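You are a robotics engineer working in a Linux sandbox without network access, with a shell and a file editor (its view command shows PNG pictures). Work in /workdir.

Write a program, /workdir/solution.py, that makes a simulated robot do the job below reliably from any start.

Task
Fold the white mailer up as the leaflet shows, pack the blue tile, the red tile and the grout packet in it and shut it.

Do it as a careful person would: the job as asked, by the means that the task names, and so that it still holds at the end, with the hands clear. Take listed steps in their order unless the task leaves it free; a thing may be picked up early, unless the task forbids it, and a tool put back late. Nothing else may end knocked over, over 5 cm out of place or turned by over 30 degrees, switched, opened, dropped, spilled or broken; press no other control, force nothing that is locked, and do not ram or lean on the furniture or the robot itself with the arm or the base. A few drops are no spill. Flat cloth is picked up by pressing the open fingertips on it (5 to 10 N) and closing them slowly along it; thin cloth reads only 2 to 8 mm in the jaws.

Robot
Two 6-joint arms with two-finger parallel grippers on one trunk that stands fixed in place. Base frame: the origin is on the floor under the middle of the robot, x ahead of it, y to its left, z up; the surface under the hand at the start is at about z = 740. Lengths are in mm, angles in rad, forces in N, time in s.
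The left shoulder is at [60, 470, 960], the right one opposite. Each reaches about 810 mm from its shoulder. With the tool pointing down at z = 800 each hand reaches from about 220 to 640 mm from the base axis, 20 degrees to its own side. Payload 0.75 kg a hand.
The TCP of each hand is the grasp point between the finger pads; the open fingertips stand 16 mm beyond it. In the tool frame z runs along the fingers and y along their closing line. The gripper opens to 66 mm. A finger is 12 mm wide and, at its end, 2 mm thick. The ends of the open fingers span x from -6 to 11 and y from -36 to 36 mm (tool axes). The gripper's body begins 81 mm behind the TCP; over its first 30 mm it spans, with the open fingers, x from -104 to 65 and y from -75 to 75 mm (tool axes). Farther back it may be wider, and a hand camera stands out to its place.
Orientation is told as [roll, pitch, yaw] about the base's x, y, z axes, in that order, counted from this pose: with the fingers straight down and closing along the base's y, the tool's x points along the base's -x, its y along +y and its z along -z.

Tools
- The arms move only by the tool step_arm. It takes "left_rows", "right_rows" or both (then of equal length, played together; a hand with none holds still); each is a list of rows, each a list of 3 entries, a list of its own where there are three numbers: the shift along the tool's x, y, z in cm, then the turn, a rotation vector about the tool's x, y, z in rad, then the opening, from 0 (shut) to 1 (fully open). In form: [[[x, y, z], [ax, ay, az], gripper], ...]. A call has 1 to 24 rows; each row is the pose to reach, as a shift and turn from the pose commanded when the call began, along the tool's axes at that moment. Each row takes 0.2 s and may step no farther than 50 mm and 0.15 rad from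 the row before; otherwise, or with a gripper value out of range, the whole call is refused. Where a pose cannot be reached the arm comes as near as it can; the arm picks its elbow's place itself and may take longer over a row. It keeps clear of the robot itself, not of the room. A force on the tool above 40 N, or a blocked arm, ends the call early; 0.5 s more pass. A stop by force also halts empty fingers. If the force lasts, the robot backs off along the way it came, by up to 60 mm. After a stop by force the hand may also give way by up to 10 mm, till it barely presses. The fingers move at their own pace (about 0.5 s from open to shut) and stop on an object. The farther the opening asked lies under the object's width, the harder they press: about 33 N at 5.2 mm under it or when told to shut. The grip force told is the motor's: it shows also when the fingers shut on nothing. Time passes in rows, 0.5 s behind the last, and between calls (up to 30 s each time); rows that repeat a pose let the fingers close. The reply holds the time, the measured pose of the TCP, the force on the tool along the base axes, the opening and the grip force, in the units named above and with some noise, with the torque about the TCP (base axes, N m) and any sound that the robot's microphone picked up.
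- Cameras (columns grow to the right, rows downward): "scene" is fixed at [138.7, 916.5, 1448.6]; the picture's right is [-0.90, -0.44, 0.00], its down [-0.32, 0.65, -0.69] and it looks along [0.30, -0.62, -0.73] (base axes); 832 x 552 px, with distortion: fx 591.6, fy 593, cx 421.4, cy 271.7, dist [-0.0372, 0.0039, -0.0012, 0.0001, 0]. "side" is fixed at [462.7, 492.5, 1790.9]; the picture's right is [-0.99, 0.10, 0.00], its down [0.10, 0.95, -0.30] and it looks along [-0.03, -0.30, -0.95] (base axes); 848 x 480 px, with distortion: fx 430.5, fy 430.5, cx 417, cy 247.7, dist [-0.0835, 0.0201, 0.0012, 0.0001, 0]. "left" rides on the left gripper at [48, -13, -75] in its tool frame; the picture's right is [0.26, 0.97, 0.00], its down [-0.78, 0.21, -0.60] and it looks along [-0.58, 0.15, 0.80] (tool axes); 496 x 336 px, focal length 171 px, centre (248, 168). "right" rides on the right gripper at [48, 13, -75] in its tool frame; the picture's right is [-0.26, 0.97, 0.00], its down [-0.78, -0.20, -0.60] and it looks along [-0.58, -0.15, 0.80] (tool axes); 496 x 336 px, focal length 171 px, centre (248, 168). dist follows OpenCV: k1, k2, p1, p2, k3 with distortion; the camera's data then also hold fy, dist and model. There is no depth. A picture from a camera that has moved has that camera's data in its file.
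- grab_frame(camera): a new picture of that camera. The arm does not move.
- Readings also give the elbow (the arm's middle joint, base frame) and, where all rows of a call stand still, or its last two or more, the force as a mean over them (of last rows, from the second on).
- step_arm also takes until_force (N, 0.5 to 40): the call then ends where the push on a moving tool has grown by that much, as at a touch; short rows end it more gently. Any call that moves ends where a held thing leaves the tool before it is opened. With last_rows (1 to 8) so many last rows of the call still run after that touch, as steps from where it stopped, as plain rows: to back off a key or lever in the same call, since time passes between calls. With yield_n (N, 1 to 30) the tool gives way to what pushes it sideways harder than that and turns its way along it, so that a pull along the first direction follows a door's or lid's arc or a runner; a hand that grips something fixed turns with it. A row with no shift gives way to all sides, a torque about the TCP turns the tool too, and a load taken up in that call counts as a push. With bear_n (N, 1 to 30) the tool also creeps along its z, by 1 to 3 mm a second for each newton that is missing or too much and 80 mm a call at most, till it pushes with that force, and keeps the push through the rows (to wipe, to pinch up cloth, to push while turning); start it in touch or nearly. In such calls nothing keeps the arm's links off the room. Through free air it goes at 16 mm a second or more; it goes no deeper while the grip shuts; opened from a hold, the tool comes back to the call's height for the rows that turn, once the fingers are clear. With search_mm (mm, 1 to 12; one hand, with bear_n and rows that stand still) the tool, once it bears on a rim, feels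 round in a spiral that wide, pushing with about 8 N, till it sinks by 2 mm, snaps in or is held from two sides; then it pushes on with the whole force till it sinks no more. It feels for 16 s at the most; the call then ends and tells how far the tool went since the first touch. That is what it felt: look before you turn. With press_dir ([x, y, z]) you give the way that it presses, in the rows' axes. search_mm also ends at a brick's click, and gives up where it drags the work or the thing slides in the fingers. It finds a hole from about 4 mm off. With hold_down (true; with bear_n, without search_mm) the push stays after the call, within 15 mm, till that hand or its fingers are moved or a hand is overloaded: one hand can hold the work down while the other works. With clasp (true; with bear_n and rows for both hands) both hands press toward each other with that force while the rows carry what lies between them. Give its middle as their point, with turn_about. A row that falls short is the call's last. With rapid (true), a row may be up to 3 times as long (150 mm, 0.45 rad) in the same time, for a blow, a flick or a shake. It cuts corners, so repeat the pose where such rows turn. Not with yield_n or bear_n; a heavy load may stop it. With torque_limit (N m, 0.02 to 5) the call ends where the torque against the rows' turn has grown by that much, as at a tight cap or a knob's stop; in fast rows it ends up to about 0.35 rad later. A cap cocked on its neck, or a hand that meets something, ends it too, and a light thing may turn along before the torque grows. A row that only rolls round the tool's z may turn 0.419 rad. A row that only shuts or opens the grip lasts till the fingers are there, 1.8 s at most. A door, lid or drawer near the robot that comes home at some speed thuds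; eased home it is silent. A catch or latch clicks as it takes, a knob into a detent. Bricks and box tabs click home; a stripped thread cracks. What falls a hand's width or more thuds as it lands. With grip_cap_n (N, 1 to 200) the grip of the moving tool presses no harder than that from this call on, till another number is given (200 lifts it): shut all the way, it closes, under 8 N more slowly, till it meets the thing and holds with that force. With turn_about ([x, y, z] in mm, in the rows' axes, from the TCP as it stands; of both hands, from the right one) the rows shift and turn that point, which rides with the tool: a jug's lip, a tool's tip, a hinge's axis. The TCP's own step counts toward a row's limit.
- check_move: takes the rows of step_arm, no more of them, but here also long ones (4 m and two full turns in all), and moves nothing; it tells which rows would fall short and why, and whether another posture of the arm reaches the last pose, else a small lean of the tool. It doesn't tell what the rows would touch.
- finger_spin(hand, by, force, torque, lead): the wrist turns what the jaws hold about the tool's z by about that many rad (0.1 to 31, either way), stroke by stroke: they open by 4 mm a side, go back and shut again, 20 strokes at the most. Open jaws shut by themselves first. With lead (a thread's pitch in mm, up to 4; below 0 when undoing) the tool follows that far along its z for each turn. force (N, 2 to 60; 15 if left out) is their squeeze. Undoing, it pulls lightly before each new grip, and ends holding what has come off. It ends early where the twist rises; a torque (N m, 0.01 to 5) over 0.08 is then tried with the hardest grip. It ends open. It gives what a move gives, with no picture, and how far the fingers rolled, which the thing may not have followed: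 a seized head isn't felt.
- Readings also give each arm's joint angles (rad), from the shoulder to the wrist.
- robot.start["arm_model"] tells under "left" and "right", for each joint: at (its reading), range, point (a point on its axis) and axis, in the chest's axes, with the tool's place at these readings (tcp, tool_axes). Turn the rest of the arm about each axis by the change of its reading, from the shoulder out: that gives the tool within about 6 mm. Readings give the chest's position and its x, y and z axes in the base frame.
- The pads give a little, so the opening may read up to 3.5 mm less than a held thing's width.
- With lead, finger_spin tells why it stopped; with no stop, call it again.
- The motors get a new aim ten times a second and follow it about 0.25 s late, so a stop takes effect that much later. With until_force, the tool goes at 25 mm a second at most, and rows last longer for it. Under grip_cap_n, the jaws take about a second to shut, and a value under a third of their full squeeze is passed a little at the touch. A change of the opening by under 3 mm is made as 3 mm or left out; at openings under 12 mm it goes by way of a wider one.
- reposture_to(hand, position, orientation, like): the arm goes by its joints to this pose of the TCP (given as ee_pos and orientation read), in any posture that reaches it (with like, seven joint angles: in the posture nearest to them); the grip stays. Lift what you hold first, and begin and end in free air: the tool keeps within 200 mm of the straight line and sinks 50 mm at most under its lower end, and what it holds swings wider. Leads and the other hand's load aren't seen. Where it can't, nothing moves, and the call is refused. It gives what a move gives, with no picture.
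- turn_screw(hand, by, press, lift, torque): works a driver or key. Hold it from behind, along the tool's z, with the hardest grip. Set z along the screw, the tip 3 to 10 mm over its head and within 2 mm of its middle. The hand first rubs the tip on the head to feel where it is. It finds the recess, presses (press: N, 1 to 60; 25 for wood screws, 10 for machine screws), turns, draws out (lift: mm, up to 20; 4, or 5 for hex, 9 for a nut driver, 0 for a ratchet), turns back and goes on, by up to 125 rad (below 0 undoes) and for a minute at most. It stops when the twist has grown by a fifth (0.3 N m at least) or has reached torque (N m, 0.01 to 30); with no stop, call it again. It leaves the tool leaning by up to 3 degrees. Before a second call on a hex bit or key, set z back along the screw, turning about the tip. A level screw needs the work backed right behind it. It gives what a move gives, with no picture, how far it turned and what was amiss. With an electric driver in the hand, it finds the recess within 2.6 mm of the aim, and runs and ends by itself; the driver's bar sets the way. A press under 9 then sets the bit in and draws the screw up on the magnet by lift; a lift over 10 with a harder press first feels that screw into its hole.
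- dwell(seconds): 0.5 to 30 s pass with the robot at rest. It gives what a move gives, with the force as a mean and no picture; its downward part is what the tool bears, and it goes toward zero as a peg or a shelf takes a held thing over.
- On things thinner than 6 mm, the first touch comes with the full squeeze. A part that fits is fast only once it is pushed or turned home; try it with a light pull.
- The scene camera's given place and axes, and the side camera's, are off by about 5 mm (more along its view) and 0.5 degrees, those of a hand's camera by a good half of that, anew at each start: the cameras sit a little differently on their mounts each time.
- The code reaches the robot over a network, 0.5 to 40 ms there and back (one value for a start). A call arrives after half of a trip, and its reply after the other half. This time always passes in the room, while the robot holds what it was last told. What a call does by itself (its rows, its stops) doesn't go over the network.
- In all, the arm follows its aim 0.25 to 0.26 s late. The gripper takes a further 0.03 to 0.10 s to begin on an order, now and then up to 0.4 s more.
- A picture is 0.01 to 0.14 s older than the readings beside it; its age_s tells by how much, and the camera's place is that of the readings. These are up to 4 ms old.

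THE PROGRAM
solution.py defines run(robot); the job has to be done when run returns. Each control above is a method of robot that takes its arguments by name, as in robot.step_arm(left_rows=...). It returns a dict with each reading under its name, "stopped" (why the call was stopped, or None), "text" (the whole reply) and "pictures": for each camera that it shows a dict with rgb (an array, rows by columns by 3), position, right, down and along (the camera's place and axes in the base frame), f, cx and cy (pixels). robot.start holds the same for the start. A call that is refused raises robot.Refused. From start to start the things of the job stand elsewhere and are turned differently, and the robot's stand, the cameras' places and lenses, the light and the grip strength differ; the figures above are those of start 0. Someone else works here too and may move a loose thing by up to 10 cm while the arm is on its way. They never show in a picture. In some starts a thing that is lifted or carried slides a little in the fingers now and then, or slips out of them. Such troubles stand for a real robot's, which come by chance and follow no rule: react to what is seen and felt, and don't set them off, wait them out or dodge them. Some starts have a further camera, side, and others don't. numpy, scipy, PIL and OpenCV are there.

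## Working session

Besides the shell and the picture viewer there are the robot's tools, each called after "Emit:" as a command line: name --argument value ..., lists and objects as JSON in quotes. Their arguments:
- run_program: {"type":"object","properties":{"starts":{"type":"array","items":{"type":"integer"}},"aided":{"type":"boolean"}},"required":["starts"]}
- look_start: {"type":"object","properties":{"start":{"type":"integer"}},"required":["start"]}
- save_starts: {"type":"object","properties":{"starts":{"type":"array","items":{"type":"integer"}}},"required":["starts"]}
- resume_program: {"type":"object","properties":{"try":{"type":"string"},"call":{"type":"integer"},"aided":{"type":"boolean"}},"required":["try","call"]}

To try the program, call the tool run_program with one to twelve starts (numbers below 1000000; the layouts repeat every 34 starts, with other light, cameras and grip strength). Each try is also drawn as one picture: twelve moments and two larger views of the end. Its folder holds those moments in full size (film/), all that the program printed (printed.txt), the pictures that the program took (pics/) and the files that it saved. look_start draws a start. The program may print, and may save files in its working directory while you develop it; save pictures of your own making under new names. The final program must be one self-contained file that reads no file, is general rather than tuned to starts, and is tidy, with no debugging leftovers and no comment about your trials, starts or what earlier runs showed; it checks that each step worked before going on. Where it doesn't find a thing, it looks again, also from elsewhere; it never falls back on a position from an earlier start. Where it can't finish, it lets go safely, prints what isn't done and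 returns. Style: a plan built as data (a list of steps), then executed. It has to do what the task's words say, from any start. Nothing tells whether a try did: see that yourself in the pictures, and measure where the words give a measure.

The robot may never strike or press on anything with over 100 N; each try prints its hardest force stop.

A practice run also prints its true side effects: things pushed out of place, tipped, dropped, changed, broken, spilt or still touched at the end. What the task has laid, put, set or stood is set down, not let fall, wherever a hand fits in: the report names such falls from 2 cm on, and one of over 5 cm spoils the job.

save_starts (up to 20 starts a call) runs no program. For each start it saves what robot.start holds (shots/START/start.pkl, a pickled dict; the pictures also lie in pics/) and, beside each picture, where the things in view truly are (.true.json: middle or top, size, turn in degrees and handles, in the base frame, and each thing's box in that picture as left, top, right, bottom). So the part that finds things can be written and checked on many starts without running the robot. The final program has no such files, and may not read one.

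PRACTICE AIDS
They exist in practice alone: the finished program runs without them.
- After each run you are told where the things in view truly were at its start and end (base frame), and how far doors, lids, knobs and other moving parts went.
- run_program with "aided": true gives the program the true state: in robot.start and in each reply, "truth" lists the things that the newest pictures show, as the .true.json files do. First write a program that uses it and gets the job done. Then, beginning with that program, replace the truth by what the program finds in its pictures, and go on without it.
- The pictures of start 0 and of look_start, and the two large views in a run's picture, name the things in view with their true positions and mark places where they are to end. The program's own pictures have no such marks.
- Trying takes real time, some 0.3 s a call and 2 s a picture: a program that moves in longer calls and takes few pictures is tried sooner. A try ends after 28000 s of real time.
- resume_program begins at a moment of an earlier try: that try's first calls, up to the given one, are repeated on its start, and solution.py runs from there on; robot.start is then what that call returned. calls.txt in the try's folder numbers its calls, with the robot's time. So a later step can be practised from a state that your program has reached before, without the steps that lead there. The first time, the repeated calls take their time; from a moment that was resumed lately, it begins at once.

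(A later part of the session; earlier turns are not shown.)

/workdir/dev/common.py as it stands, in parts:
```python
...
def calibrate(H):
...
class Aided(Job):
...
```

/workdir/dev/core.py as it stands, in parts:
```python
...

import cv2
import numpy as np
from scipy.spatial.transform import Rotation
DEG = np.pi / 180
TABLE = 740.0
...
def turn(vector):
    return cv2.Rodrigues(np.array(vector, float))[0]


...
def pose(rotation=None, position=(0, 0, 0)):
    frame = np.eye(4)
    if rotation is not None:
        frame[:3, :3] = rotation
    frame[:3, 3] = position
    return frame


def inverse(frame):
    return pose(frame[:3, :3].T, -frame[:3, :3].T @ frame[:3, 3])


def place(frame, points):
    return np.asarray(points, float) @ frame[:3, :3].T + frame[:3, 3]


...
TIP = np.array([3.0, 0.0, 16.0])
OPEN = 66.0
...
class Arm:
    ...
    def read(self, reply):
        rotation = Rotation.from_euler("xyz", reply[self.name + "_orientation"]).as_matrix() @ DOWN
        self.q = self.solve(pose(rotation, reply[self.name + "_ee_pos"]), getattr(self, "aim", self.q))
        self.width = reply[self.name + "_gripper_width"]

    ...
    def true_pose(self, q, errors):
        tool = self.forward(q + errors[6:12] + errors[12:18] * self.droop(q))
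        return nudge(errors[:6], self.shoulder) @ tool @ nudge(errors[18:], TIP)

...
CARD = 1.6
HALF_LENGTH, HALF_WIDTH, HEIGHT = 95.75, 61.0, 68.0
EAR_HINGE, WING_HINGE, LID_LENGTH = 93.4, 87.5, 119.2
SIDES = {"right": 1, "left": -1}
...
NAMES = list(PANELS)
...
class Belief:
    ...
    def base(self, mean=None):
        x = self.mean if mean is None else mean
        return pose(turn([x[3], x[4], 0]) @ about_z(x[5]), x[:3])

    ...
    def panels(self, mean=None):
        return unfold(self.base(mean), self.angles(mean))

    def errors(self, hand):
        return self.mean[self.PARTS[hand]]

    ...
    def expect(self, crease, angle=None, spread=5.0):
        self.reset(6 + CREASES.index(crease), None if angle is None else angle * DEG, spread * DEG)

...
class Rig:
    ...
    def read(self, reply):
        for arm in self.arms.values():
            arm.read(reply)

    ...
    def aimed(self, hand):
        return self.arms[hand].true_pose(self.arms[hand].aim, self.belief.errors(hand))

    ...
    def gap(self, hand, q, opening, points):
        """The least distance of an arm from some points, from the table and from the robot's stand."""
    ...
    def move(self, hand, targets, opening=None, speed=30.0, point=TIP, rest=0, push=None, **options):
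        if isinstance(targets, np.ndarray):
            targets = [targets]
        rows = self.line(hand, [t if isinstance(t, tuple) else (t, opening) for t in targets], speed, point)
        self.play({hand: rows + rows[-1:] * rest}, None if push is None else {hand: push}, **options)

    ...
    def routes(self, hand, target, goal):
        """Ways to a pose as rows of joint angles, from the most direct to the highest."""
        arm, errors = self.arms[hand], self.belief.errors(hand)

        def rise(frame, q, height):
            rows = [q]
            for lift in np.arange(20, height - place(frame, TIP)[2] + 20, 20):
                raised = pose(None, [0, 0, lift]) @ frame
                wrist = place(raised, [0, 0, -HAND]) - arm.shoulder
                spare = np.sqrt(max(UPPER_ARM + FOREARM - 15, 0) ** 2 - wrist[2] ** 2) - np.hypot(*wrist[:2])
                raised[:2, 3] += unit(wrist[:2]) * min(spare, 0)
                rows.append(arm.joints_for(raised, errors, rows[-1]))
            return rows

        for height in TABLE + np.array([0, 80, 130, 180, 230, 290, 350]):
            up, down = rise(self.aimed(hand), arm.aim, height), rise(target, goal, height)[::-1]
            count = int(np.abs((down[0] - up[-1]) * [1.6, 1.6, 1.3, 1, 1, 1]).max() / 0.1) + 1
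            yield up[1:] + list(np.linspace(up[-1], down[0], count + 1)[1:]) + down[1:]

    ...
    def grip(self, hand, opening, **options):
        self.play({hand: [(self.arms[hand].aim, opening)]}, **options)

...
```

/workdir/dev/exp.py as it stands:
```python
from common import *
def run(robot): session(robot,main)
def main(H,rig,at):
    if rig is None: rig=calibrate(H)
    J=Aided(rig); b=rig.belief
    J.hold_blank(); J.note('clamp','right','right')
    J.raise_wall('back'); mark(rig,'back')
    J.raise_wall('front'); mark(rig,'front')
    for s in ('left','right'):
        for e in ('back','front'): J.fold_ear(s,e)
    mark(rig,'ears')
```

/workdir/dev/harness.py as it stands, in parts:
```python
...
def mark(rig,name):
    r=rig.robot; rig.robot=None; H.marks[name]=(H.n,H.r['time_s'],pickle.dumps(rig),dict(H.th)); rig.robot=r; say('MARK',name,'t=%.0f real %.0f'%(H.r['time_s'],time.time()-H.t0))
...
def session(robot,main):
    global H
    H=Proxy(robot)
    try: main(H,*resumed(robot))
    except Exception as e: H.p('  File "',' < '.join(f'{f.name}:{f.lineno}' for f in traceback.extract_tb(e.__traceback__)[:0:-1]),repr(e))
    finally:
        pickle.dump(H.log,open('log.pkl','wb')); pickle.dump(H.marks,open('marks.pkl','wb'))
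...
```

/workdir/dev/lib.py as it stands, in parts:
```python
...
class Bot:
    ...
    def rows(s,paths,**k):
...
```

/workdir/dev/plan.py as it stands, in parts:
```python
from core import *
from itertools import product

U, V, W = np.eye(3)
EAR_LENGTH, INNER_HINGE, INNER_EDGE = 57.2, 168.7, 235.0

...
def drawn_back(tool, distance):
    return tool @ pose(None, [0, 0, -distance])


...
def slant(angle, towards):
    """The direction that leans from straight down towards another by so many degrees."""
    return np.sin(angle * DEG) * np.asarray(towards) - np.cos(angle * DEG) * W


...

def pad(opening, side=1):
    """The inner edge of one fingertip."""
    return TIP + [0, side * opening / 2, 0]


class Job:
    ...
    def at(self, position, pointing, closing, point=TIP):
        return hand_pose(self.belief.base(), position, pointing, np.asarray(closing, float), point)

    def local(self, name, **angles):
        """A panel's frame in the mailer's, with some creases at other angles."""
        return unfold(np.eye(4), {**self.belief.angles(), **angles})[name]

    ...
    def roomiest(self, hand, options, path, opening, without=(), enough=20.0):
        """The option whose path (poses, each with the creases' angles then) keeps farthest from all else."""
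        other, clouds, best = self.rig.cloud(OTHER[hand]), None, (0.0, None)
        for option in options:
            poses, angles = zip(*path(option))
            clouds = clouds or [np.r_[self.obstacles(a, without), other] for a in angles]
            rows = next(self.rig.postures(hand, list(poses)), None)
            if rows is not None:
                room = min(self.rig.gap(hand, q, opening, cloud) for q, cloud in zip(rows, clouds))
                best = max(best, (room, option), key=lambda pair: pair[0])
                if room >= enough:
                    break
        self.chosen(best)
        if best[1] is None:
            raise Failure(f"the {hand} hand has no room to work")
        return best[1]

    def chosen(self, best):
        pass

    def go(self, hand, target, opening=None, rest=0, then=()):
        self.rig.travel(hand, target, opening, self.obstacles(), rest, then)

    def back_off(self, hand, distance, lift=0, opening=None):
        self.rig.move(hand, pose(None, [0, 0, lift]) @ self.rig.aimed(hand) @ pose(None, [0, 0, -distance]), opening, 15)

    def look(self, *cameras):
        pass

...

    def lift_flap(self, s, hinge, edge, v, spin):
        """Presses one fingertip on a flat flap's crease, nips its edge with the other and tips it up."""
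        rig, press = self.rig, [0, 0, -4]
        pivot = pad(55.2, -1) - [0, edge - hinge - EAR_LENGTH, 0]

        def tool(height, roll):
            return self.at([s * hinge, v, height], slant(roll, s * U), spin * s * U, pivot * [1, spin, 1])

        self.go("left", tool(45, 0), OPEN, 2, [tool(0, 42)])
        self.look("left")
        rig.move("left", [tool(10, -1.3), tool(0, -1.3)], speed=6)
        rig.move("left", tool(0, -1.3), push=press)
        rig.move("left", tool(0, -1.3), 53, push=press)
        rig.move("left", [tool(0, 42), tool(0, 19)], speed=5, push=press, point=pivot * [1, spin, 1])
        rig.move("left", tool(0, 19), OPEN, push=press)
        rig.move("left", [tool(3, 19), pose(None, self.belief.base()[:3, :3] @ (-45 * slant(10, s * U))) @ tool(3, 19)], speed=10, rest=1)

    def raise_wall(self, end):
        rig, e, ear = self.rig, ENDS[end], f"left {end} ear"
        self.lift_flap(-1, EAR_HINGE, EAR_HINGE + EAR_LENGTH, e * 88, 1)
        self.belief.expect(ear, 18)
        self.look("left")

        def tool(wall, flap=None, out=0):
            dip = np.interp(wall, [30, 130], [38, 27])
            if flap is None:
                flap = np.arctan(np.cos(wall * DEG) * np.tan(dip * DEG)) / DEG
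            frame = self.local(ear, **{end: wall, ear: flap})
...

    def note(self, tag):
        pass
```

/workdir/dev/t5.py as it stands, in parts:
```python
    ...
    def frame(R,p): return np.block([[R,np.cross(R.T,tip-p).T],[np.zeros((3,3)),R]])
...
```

```bash
cd /workdir/dev; python3 - <<'E'
s=open('core.py').read()
s=s.replace('''        def rise(frame, q, height):''','''        def rise(frame, q, height, back):''').replace('''raised = pose(None, [0, 0, lift]) @ frame
''','''raised = pose(None, [*(-back * min(lift, 100) * frame[:2, 2]), lift]) @ frame
''').replace('''        for height in TABLE + np.array([0, 80, 130, 180, 230, 290, 350]):
            up, down = rise(self.aimed(hand), arm.aim, height), rise(target, goal, height)[::-1]
''','''        for height, back in product(TABLE + np.array([0, 80, 130, 180, 230, 290, 350]), (0, 1.5)):
            up, down = rise(self.aimed(hand), arm.aim, height, back), rise(target, goal, height, back)[::-1]
''').replace("import cv2\n","from itertools import product\n\nimport cv2\n",1)
open('core.py','w').write(s)
s=open('plan.py').read()
s=s.replace("                best = max(best,","                self.weighed(hand, option, rows, opening, clouds)\n                best = max(best,").replace("    def chosen(self","    def weighed(self, *a):\n        pass\n\n    def chosen(self",1)
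open('plan.py','w').write(s)
E
cat >> common.py <<'E'
    def weighed(self,hand,option,rows,opening,clouds):
        import os
        if os.environ.get('W'):
            g=np.array([self.rig.gap(hand,q,opening,c) for q,c in zip(rows,clouds)]); k=g.argmin(); P=clouds[k]
            if g.min()>float(os.environ['W']):
                p=P[np.argmin([self.rig.gap(hand,rows[k],opening,p[None]) for p in P])]; T=self.rig.arms[hand].true_pose(rows[k],self.belief.errors(hand))
                print(option,g.round(),place(inverse(self.belief.base()),p).round(),place(inverse(T),p).round())
E
W=0 python3 dry.py 5 13 cal | head -30; grep chose /tmp/dry/log.txt
```

```text
call 36
  ! go:80 left gap 3 body 35 jump 0.10 [-0.7 -0.1  2.   0.3 -1.4 -0.9] [0.3 0.5 2.5 2.3 1.4 1.3]
  ! raise_wall:154 left gap 0 body 10 jump 0.03 [ 0.2  0.5  2.5  2.  -1.   1.3] [ 0.3  0.5  2.5  2.1 -0.9  1.4]
  ! raise_wall:155 left gap 0 body 12 jump 0.01 [ 0.2  0.5  2.5  2.  -0.9  1.4] [ 0.2  0.5  2.5  2.  -0.9  1.4]
  ! raise_wall:157 left gap 1 body 21 jump 0.12 [ 0.2  0.4  2.3  2.  -1.1 -0.3] [ 0.2  0.5  2.5  2.  -0.9  1.4]
(42, 30, 30, -90) [22.  5. 24. 39. 22.  4.] [-135.   89.  132.] [ 28. -79. -79.]
(42, 30, 60, 90) [22.  7. 31. 19.  3.  9.] [-117.  -74.   64.] [ 70. -22. -66.]
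(42, 30, 60, 180) [22.  1. 25. 27. 11.  2.] [-148.   94.  157.] [ -5. -78. -78.]
(42, 30, 90, 90) [22.  7. 34.  6.  2.  8.] [-91. -75.  67.] [ 66.   3. -66.]
(42, 0, 30, -90) [22.  3. 17. 33. 19.  4.] [-148.   92.  147.] [ 71. -10. -72.]
(42, 0, 60, 90) [26.  6. 22. 36.  3.  9.] [-117.  -74.   64.] [ 70. -25. -66.]
(42, 0, 90, 90) [26.  6. 27. 14.  2.  8.] [-91. -75.  67.] [ 66.  -0. -66.]
(12, 60, 30, -90) [60. 41. 40. 17. 14. 30.] [-90.  89. 132.] [-46. -93. -80.]
(12, 60, 30, 90) [60. 40. 40. 26. 25. 40.] [-75.  89. 132.] [ 38. 101. -77.]
  File " roomiest:70 < fold_ear:111 < main:10 Failure('the left hand has no room to work')

74 chose 4 (42, 30, 30, -90)
79 chose 25 (12, 60, 30, 90)
85 chose 0 None
```

```bash
cd /workdir/dev; python3 - <<'E'
s=open('plan.py').read()
s=s.replace('''    def note(self, tag):''','''    def side_frame(self, side, outer, top):
        return self.local(side + " inner", **{side + " outer": outer, side + " rim": top / 2, side + " inner": top / 2})

    def side_angles(self, side):
        angles = self.belief.angles()
        return angles[side + " outer"], angles[side + " rim"] + angles[side + " inner"]

    def expect_side(self, side, outer, top):
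        for name, angle in (("outer", outer), ("rim", top / 2), ("inner", top / 2)):
            self.belief.expect(f"{side} {name}", angle)

    def raise_side(self, side):
        rig, s = self.rig, SIDES[side]
        self.lift_flap(s, INNER_HINGE, INNER_EDGE, 0, s)
        self.expect_side(side, 0, 14)
        self.look("left")

        def tool(outer, top, out=0):
            frame = self.side_frame(side, outer, top)
            return self.at(place(frame, [s * 217, 0, 0]), slant(90 - max(outer + top, 38), -s * U), U, TIP + [0, 0, out])

        outer, top = self.side_angles(side)
        curl = [tool(*key) for key in between([(5, 30), (30, 45), (60, 40), (90, 30)], 6)]
        self.go("left", tool(outer, top + 3, 40), 20, 2, curl)
        self.look("left")
        rig.move("left", tool(outer, top + 3), speed=8)
        rig.move("left", [(tool(outer, top + 6), 8), (tool(3, 27), 0), (tool(5, 30), 0)], speed=4, rest=2)
        self.note("gripped")
        rig.move("left", curl)
        self.note("up", cam="scene")
        rig.move("left", [tool(*key) for key in between([(90, 30), (48, 10)], 6)])
        rig.grip("left", 24)
        self.back_off("left", 40)
        self.expect_side(side, 45, 12)
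        self.look("left")

    def roll_side(self, side):
        rig, s = self.rig, SIDES[side]

        def grasp(outer, top, radius, tilt, slack, clear=0):
            tip = place(self.side_frame(side, outer, top), [s * (INNER_HINGE + radius), 0, -CARD / 2 - clear])
            opening = np.clip((HALF_LENGTH + CARD / 2 + slack - s * tip[0]) / np.cos(tilt * DEG), 0, OPEN) \\
                if outer > 89 else 38
            return self.at(tip, slant(tilt, -s * U), U, pad(opening, -s)), opening

        outer, top = self.side_angles(side)
        keys = [(outer, top, 22, 55, 0, 10), (outer, top, 22, 55, 0, 3), (90, 50, 22, 48, 6, 2), (90, 90, 22, 30, 2, 1),
                (90, 135, 35, 12, 0, 0), (90, 168, 52, 3, 0, 0)]
        path = [grasp(*key) for key in between(keys, 6)]
        self.go("left", drawn_back(path[0][0], 20), 38, 2, [tool for tool, _ in path])
        self.look("left")
        for a, b in zip(keys[1:], keys[2:]):
            rig.move("left", [grasp(*key) for key in between([a, b], 6)], speed=10)
            self.note(str(b[:2]), cam="left")
        rig.move("left", self.at([s * 93.3, 0, 16], -W, U), 0, rest=2)
        self.note("squeezed", cam="left")
        rig.grip("left", 30)
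        self.back_off("left", 80)
        self.expect_side(side, 90, 180)
        self.look("left", "scene")

    def note(self, tag):''')
s=s.replace("def pad(",'''def between(keys, size):
    """Key rows of numbers with further rows between them, no number changing by more than size."""
    keys = np.array(keys, float)
    return np.concatenate([keys[:1]] + [np.linspace(a, b, int(np.abs(b - a).max() / size) + 2)[1:]
                                        for a, b in zip(keys, keys[1:])])


def pad(''',1)
open('plan.py','w').write(s)
E
cat > exp.py <<'E'
from common import *
def run(robot): session(robot,main)
def main(H,rig,at):
    if rig is None: rig=calibrate(H); at='cal'
    J=Aided(rig); b=rig.belief
    P=[('cal',),('hold',J.hold_blank),('back',J.raise_wall,'back'),('front',J.raise_wall,'front'),('lbe',J.fold_ear,'left','back'),('lfe',J.fold_ear,'left','front'),('lup',J.raise_side,'left'),('lroll',J.roll_side,'left')]
    for n,f,*a in P[[p[0] for p in P].index(at)+1:]: f(*a); mark(rig,n)
E
python3 dry.py 5 13 cal
```

```text
call 36
  ! go:87 left gap 3 body 35 jump 0.10 [-0.7 -0.1  2.   0.3 -1.4 -0.9] [0.3 0.5 2.5 2.3 1.4 1.3]
  ! raise_wall:161 left gap 0 body 10 jump 0.03 [ 0.2  0.5  2.5  2.  -1.   1.3] [ 0.3  0.5  2.5  2.1 -0.9  1.4]
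  ! raise_wall:162 left gap 0 body 12 jump 0.01 [ 0.2  0.5  2.5  2.  -0.9  1.4] [ 0.2  0.5  2.5  2.  -0.9  1.4]
  ! raise_wall:164 left gap 1 body 21 jump 0.12 [ 0.2  0.4  2.3  2.  -1.1 -0.3] [ 0.2  0.5  2.5  2.  -0.9  1.4]
from [-0.3  0.2  2.1 -0.2  1.   2.3] tip [-133.4  -29.6   85.2] gap 29 none 60 box [-104.1  -30.8   66. ] tool [-14.4  19.3  39.4]
to [-0.1  0.3  2.1  0.   0.7  3.1] tip [-205.4    0.    45. ] gap -inf none -inf box [ 90.8 -75.1  67.3] tool [-72.1 296.2  -6.3]
to [-0.5  0.6  2.   0.7  1.1  2.1] tip [-196.     0.    24.6] gap -12 none 19 box [-107.2  -15.5   53.9] tool [-12.5  46.3 -65.2]
  File " travel:773 < told:35 < go:87 < lift_flap:136 < raise_side:189 < main:7 Failure('the left arm cannot reach that far')
```

```bash
cd /workdir/dev; python3 - <<'E'
s=open('plan.py').read()
a=s.index("    def lift_flap("); b=s.index("    def raise_wall(")
s=s[:a]+'''    def lift_flap(self, name, s, hinge, edge, v, most):
        """Presses one fingertip on a flat flap's crease, nips its edge with the other and tips it up."""
        rig, press = self.rig, [0, 0, -4]
        pivot = pad(55.2, -1) - [0, edge - hinge - EAR_LENGTH, 0]

        def tool(spin, height, roll):
            return self.at([s * hinge, v, height], slant(roll, s * U), spin * s * U, pivot * [1, spin, 1])

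        flat = [name for name, frame in self.belief.panels().items() if frame[2, 2] > 0.9]
        spin = self.roomiest("left", (1, -1), lambda spin: [(tool(spin, *key), {}) for key in ((45, 0), (0, 0), (0, most))],
                             OPEN, flat)
        self.go("left", tool(spin, 45, 0), OPEN, 2, [tool(spin, 0, most)])
        self.look("left")
        rig.move("left", [tool(spin, 10, -1.3), tool(spin, 0, -1.3)], speed=6)
        rig.move("left", tool(spin, 0, -1.3), push=press)
        rig.move("left", tool(spin, 0, -1.3), 53, push=press)
        last = tool(spin, 0, 0.55 * most - 2)
        rig.move("left", tool(spin, 0, most), speed=5, push=press, point=pivot * [1, spin, 1])
        self.note("tipped")
        rig.move("left", last, speed=5, push=press, point=pivot * [1, spin, 1])
        self.note("eased")
        rig.move("left", last, OPEN, push=press)
        self.note("opened")
        rig.move("left", [drawn_back(last, 4), drawn_back(last, 45)], speed=10, rest=1)

'''+s[b:]
s=s.replace("self.lift_flap(-1, EAR_HINGE, EAR_HINGE + EAR_LENGTH, e * 88, 1)","self.lift_flap(ear, -1, EAR_HINGE, EAR_HINGE + EAR_LENGTH, e * 88, 40)").replace("self.lift_flap(s, INNER_HINGE, INNER_EDGE, 0, s)",'self.lift_flap(side + " inner", s, INNER_HINGE, INNER_EDGE, 0, 31)')
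open('plan.py','w').write(s)
E
python3 dry.py 5 13 cal | tail -n +6
```

```text
  File " roomiest:77 < lift_flap:137 < raise_side:197 < main:7 Failure('the left hand has no room to work')
```

```bash
cd /workdir/dev; python3 - <<'E'
s=open('plan.py').read()
s=s.replace('''    def raise_side(self, side):
        rig, s = self.rig, SIDES[side]
        self.lift_flap(side + " inner", s, INNER_HINGE, INNER_EDGE, 0, 31)
        self.expect_side(side, 0, 14)
        self.look("left")
''','''    def lift_side(self, side):
        self.lift_flap(side + " inner", SIDES[side], INNER_HINGE, INNER_EDGE, 0, 44)
        self.expect_side(side, 0, 14)
        self.look("left")

    def raise_side(self, side):
        rig, s = self.rig, SIDES[side]
''')
open('plan.py','w').write(s)
E
sed -i "s/('hold',J.hold_blank),/('hold',J.hold_blank),('llift',J.lift_side,'left'),/" exp.py; python3 dry.py 5 13 cal | tail -n +6
```

```text
from [-0.3  0.2  2.1 -0.2  1.   2.3] tip [-133.4  -29.6   85.2] gap 26 none 60 box [-104.1  -30.8   66. ] tool [-14.4  19.3  39.4]
to [ 0.4  0.6  2.  -0.8  1.3 -2.1] tip [-246.4    0.    40.3] gap 25 none 44 box [-233.    -2.6   17.4] tool [ 0.4 -9.8 40.6]
to [-0.7  0.4  1.7  0.4  1.4  2.3] tip [-70.3   0.  115.4] gap 33 none 60 box [ -0.   95.1 161.2] tool [ 98.1  38.  -58.8]
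  File " travel:773 < told:35 < go:87 < raise_side:209 < main:7 Failure('the left arm cannot reach that far')
```

```bash
cd /workdir/dev; python3 - <<'E'
s=open('plan.py').read()
s=s.replace('''    def chosen(self, best):''','''    def approach(self, hand, options, path, opening, without=()):
        """Picks the roomiest option, takes the hand to the start of its path and looks from there."""
        option = self.roomiest(hand, options, path, opening, without)
        poses = [tool for tool, _ in path(option)]
        self.go(hand, poses[0], opening, 2, poses[1:])
        self.look(hand)
        return option

    def chosen(self, best):''',1)
a=s.index("    def side_frame("); b=s.index("    def side_angles(")
s=s[:a]+s[b:]
s=s.replace("def pad(",'''def curled(side, outer, top):
    """The angles of one side's three creases, from its outer wall's and the two upper ones' together."""
    return {side + " outer": outer, side + " rim": top / 2, side + " inner": top / 2}


def pad(''',1)
a=s.index("        def tool(outer, top, out=0):"); b=s.index("    def note(self")
s=s[:a]+'''        chain = list(curled(side, 0, 0))

        def tool(way, outer, top, out=0):
            spin, v = way
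            point = place(self.local(side + " inner", **curled(side, outer, top)), [s * 217, v, 0])
            return self.at(point, slant(90 - max(outer + top, 38), -s * U), spin * U, TIP + [0, 0, out])

        curl = between([(5, 30), (30, 45), (60, 40), (90, 30)], 6)
        way = self.approach("left", product((1, -1), (0, -20, -35)), lambda way: [(tool(way, 0, 20, 40), {})] + [
            (tool(way, *key), curled(side, *key)) for key in curl[::-3][::-1]], 20, chain)
        outer, top = self.side_angles(side)
        rig.move("left", tool(way, outer, top + 3), speed=8)
        rig.move("left", [(tool(way, outer, top + 6), 8), (tool(way, 3, 27), 0), (tool(way, 5, 30), 0)], speed=4, rest=2)
        self.note("gripped")
        rig.move("left", [tool(way, *key) for key in curl])
        self.note("up", cam="scene")
        rig.move("left", [tool(way, *key) for key in between([(90, 30), (48, 10)], 6)])
        rig.grip("left", 24)
        self.back_off("left", 40)
        self.expect_side(side, 45, 12)
        self.look("left")

    def roll_side(self, side):
        rig, s = self.rig, SIDES[side]

        def grasp(way, outer, top, radius, tilt, slack, clear=0):
            spin, v, lean = way
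            tip = place(self.local(side + " inner", **curled(side, outer, top)), [s * (INNER_HINGE + radius), v, -CARD / 2 - clear])
            opening = np.clip((HALF_LENGTH + CARD / 2 + slack - s * tip[0]) / np.cos(tilt * DEG), 0, OPEN) \\
                if outer > 89 else 38
            return self.at(tip, turn(lean * DEG * U) @ slant(tilt, -s * U), spin * U, pad(opening, -s * spin)), opening

        outer, top = self.side_angles(side)
        keys = [(outer, top, 30, 45, 0, 14), (outer, top, 22, 50, 0, 5), (90, 50, 22, 48, 6, 2), (90, 90, 22, 30, 2, 1),
                (90, 135, 35, 12, 0, 0), (90, 168, 52, 3, 0, 0)]
        way = self.approach("left", product((1, -1), (0, -15), (0, 10, 20)), lambda way: [
            (grasp(way, *key)[0], curled(side, *key[:2])) for key in keys], 38, [name for name in NAMES if side in name and "wing" not in name] + ["floor"])
        for a, b in zip(keys[1:], keys[2:]):
            rig.move("left", [grasp(way, *key) for key in between([a, b], 6)], speed=10)
            self.note(str(b[:2]), cam="left")
        rig.move("left", grasp(way, 90, 180, 52, 0, 0)[0], 0, rest=2)
        self.note("squeezed", cam="left")
        rig.grip("left", 30)
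        self.back_off("left", 80)
        self.expect_side(side, 90, 180)
        self.look("left", "scene")

'''+s[b:]
open('plan.py','w').write(s)
E
python3 dry.py 5 13 cal | tail -n +6; grep chose /tmp/dry/log.txt
```

```text
dry ok t=259
40 chose 19 1
48 chose 13 -1
67 chose 13 1
85 chose 4 (42, 30, 30, -90)
90 chose 25 (12, 60, 30, 90)
96 chose 18 (-1, -35)
105 chose 7 (-1, -15, 10)
```

```bash
cd /workdir; cat dev/exp.py; wc -l dev/*.py
```

```text
from common import *
def run(robot): session(robot,main)
def main(H,rig,at):
    if rig is None: rig=calibrate(H); at='cal'
    J=Aided(rig); b=rig.belief
    P=[('cal',),('hold',J.hold_blank),('llift',J.lift_side,'left'),('back',J.raise_wall,'back'),('front',J.raise_wall,'front'),('lbe',J.fold_ear,'left','back'),('lfe',J.fold_ear,'left','front'),('lup',J.raise_side,'left'),('lroll',J.roll_side,'left')]
    for n,f,*a in P[[p[0] for p in P].index(at)+1:]: f(*a); mark(rig,n)
   53 dev/common.py
  806 dev/core.py
   51 dev/dry.py
    7 dev/exp.py
   24 dev/exp_crease.py
   15 dev/geom.py
   68 dev/harness.py
  136 dev/lib.py
  261 dev/plan.py
   13 dev/sheet.py
   16 dev/survey.py
   29 dev/t1.py
   39 dev/t2.py
   30 dev/t3.py
   10 dev/t4.py
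   23 dev/t5.py
   25 dev/t6.py
   26 dev/t7.py
  129 dev/vis.py
 1761 total
```

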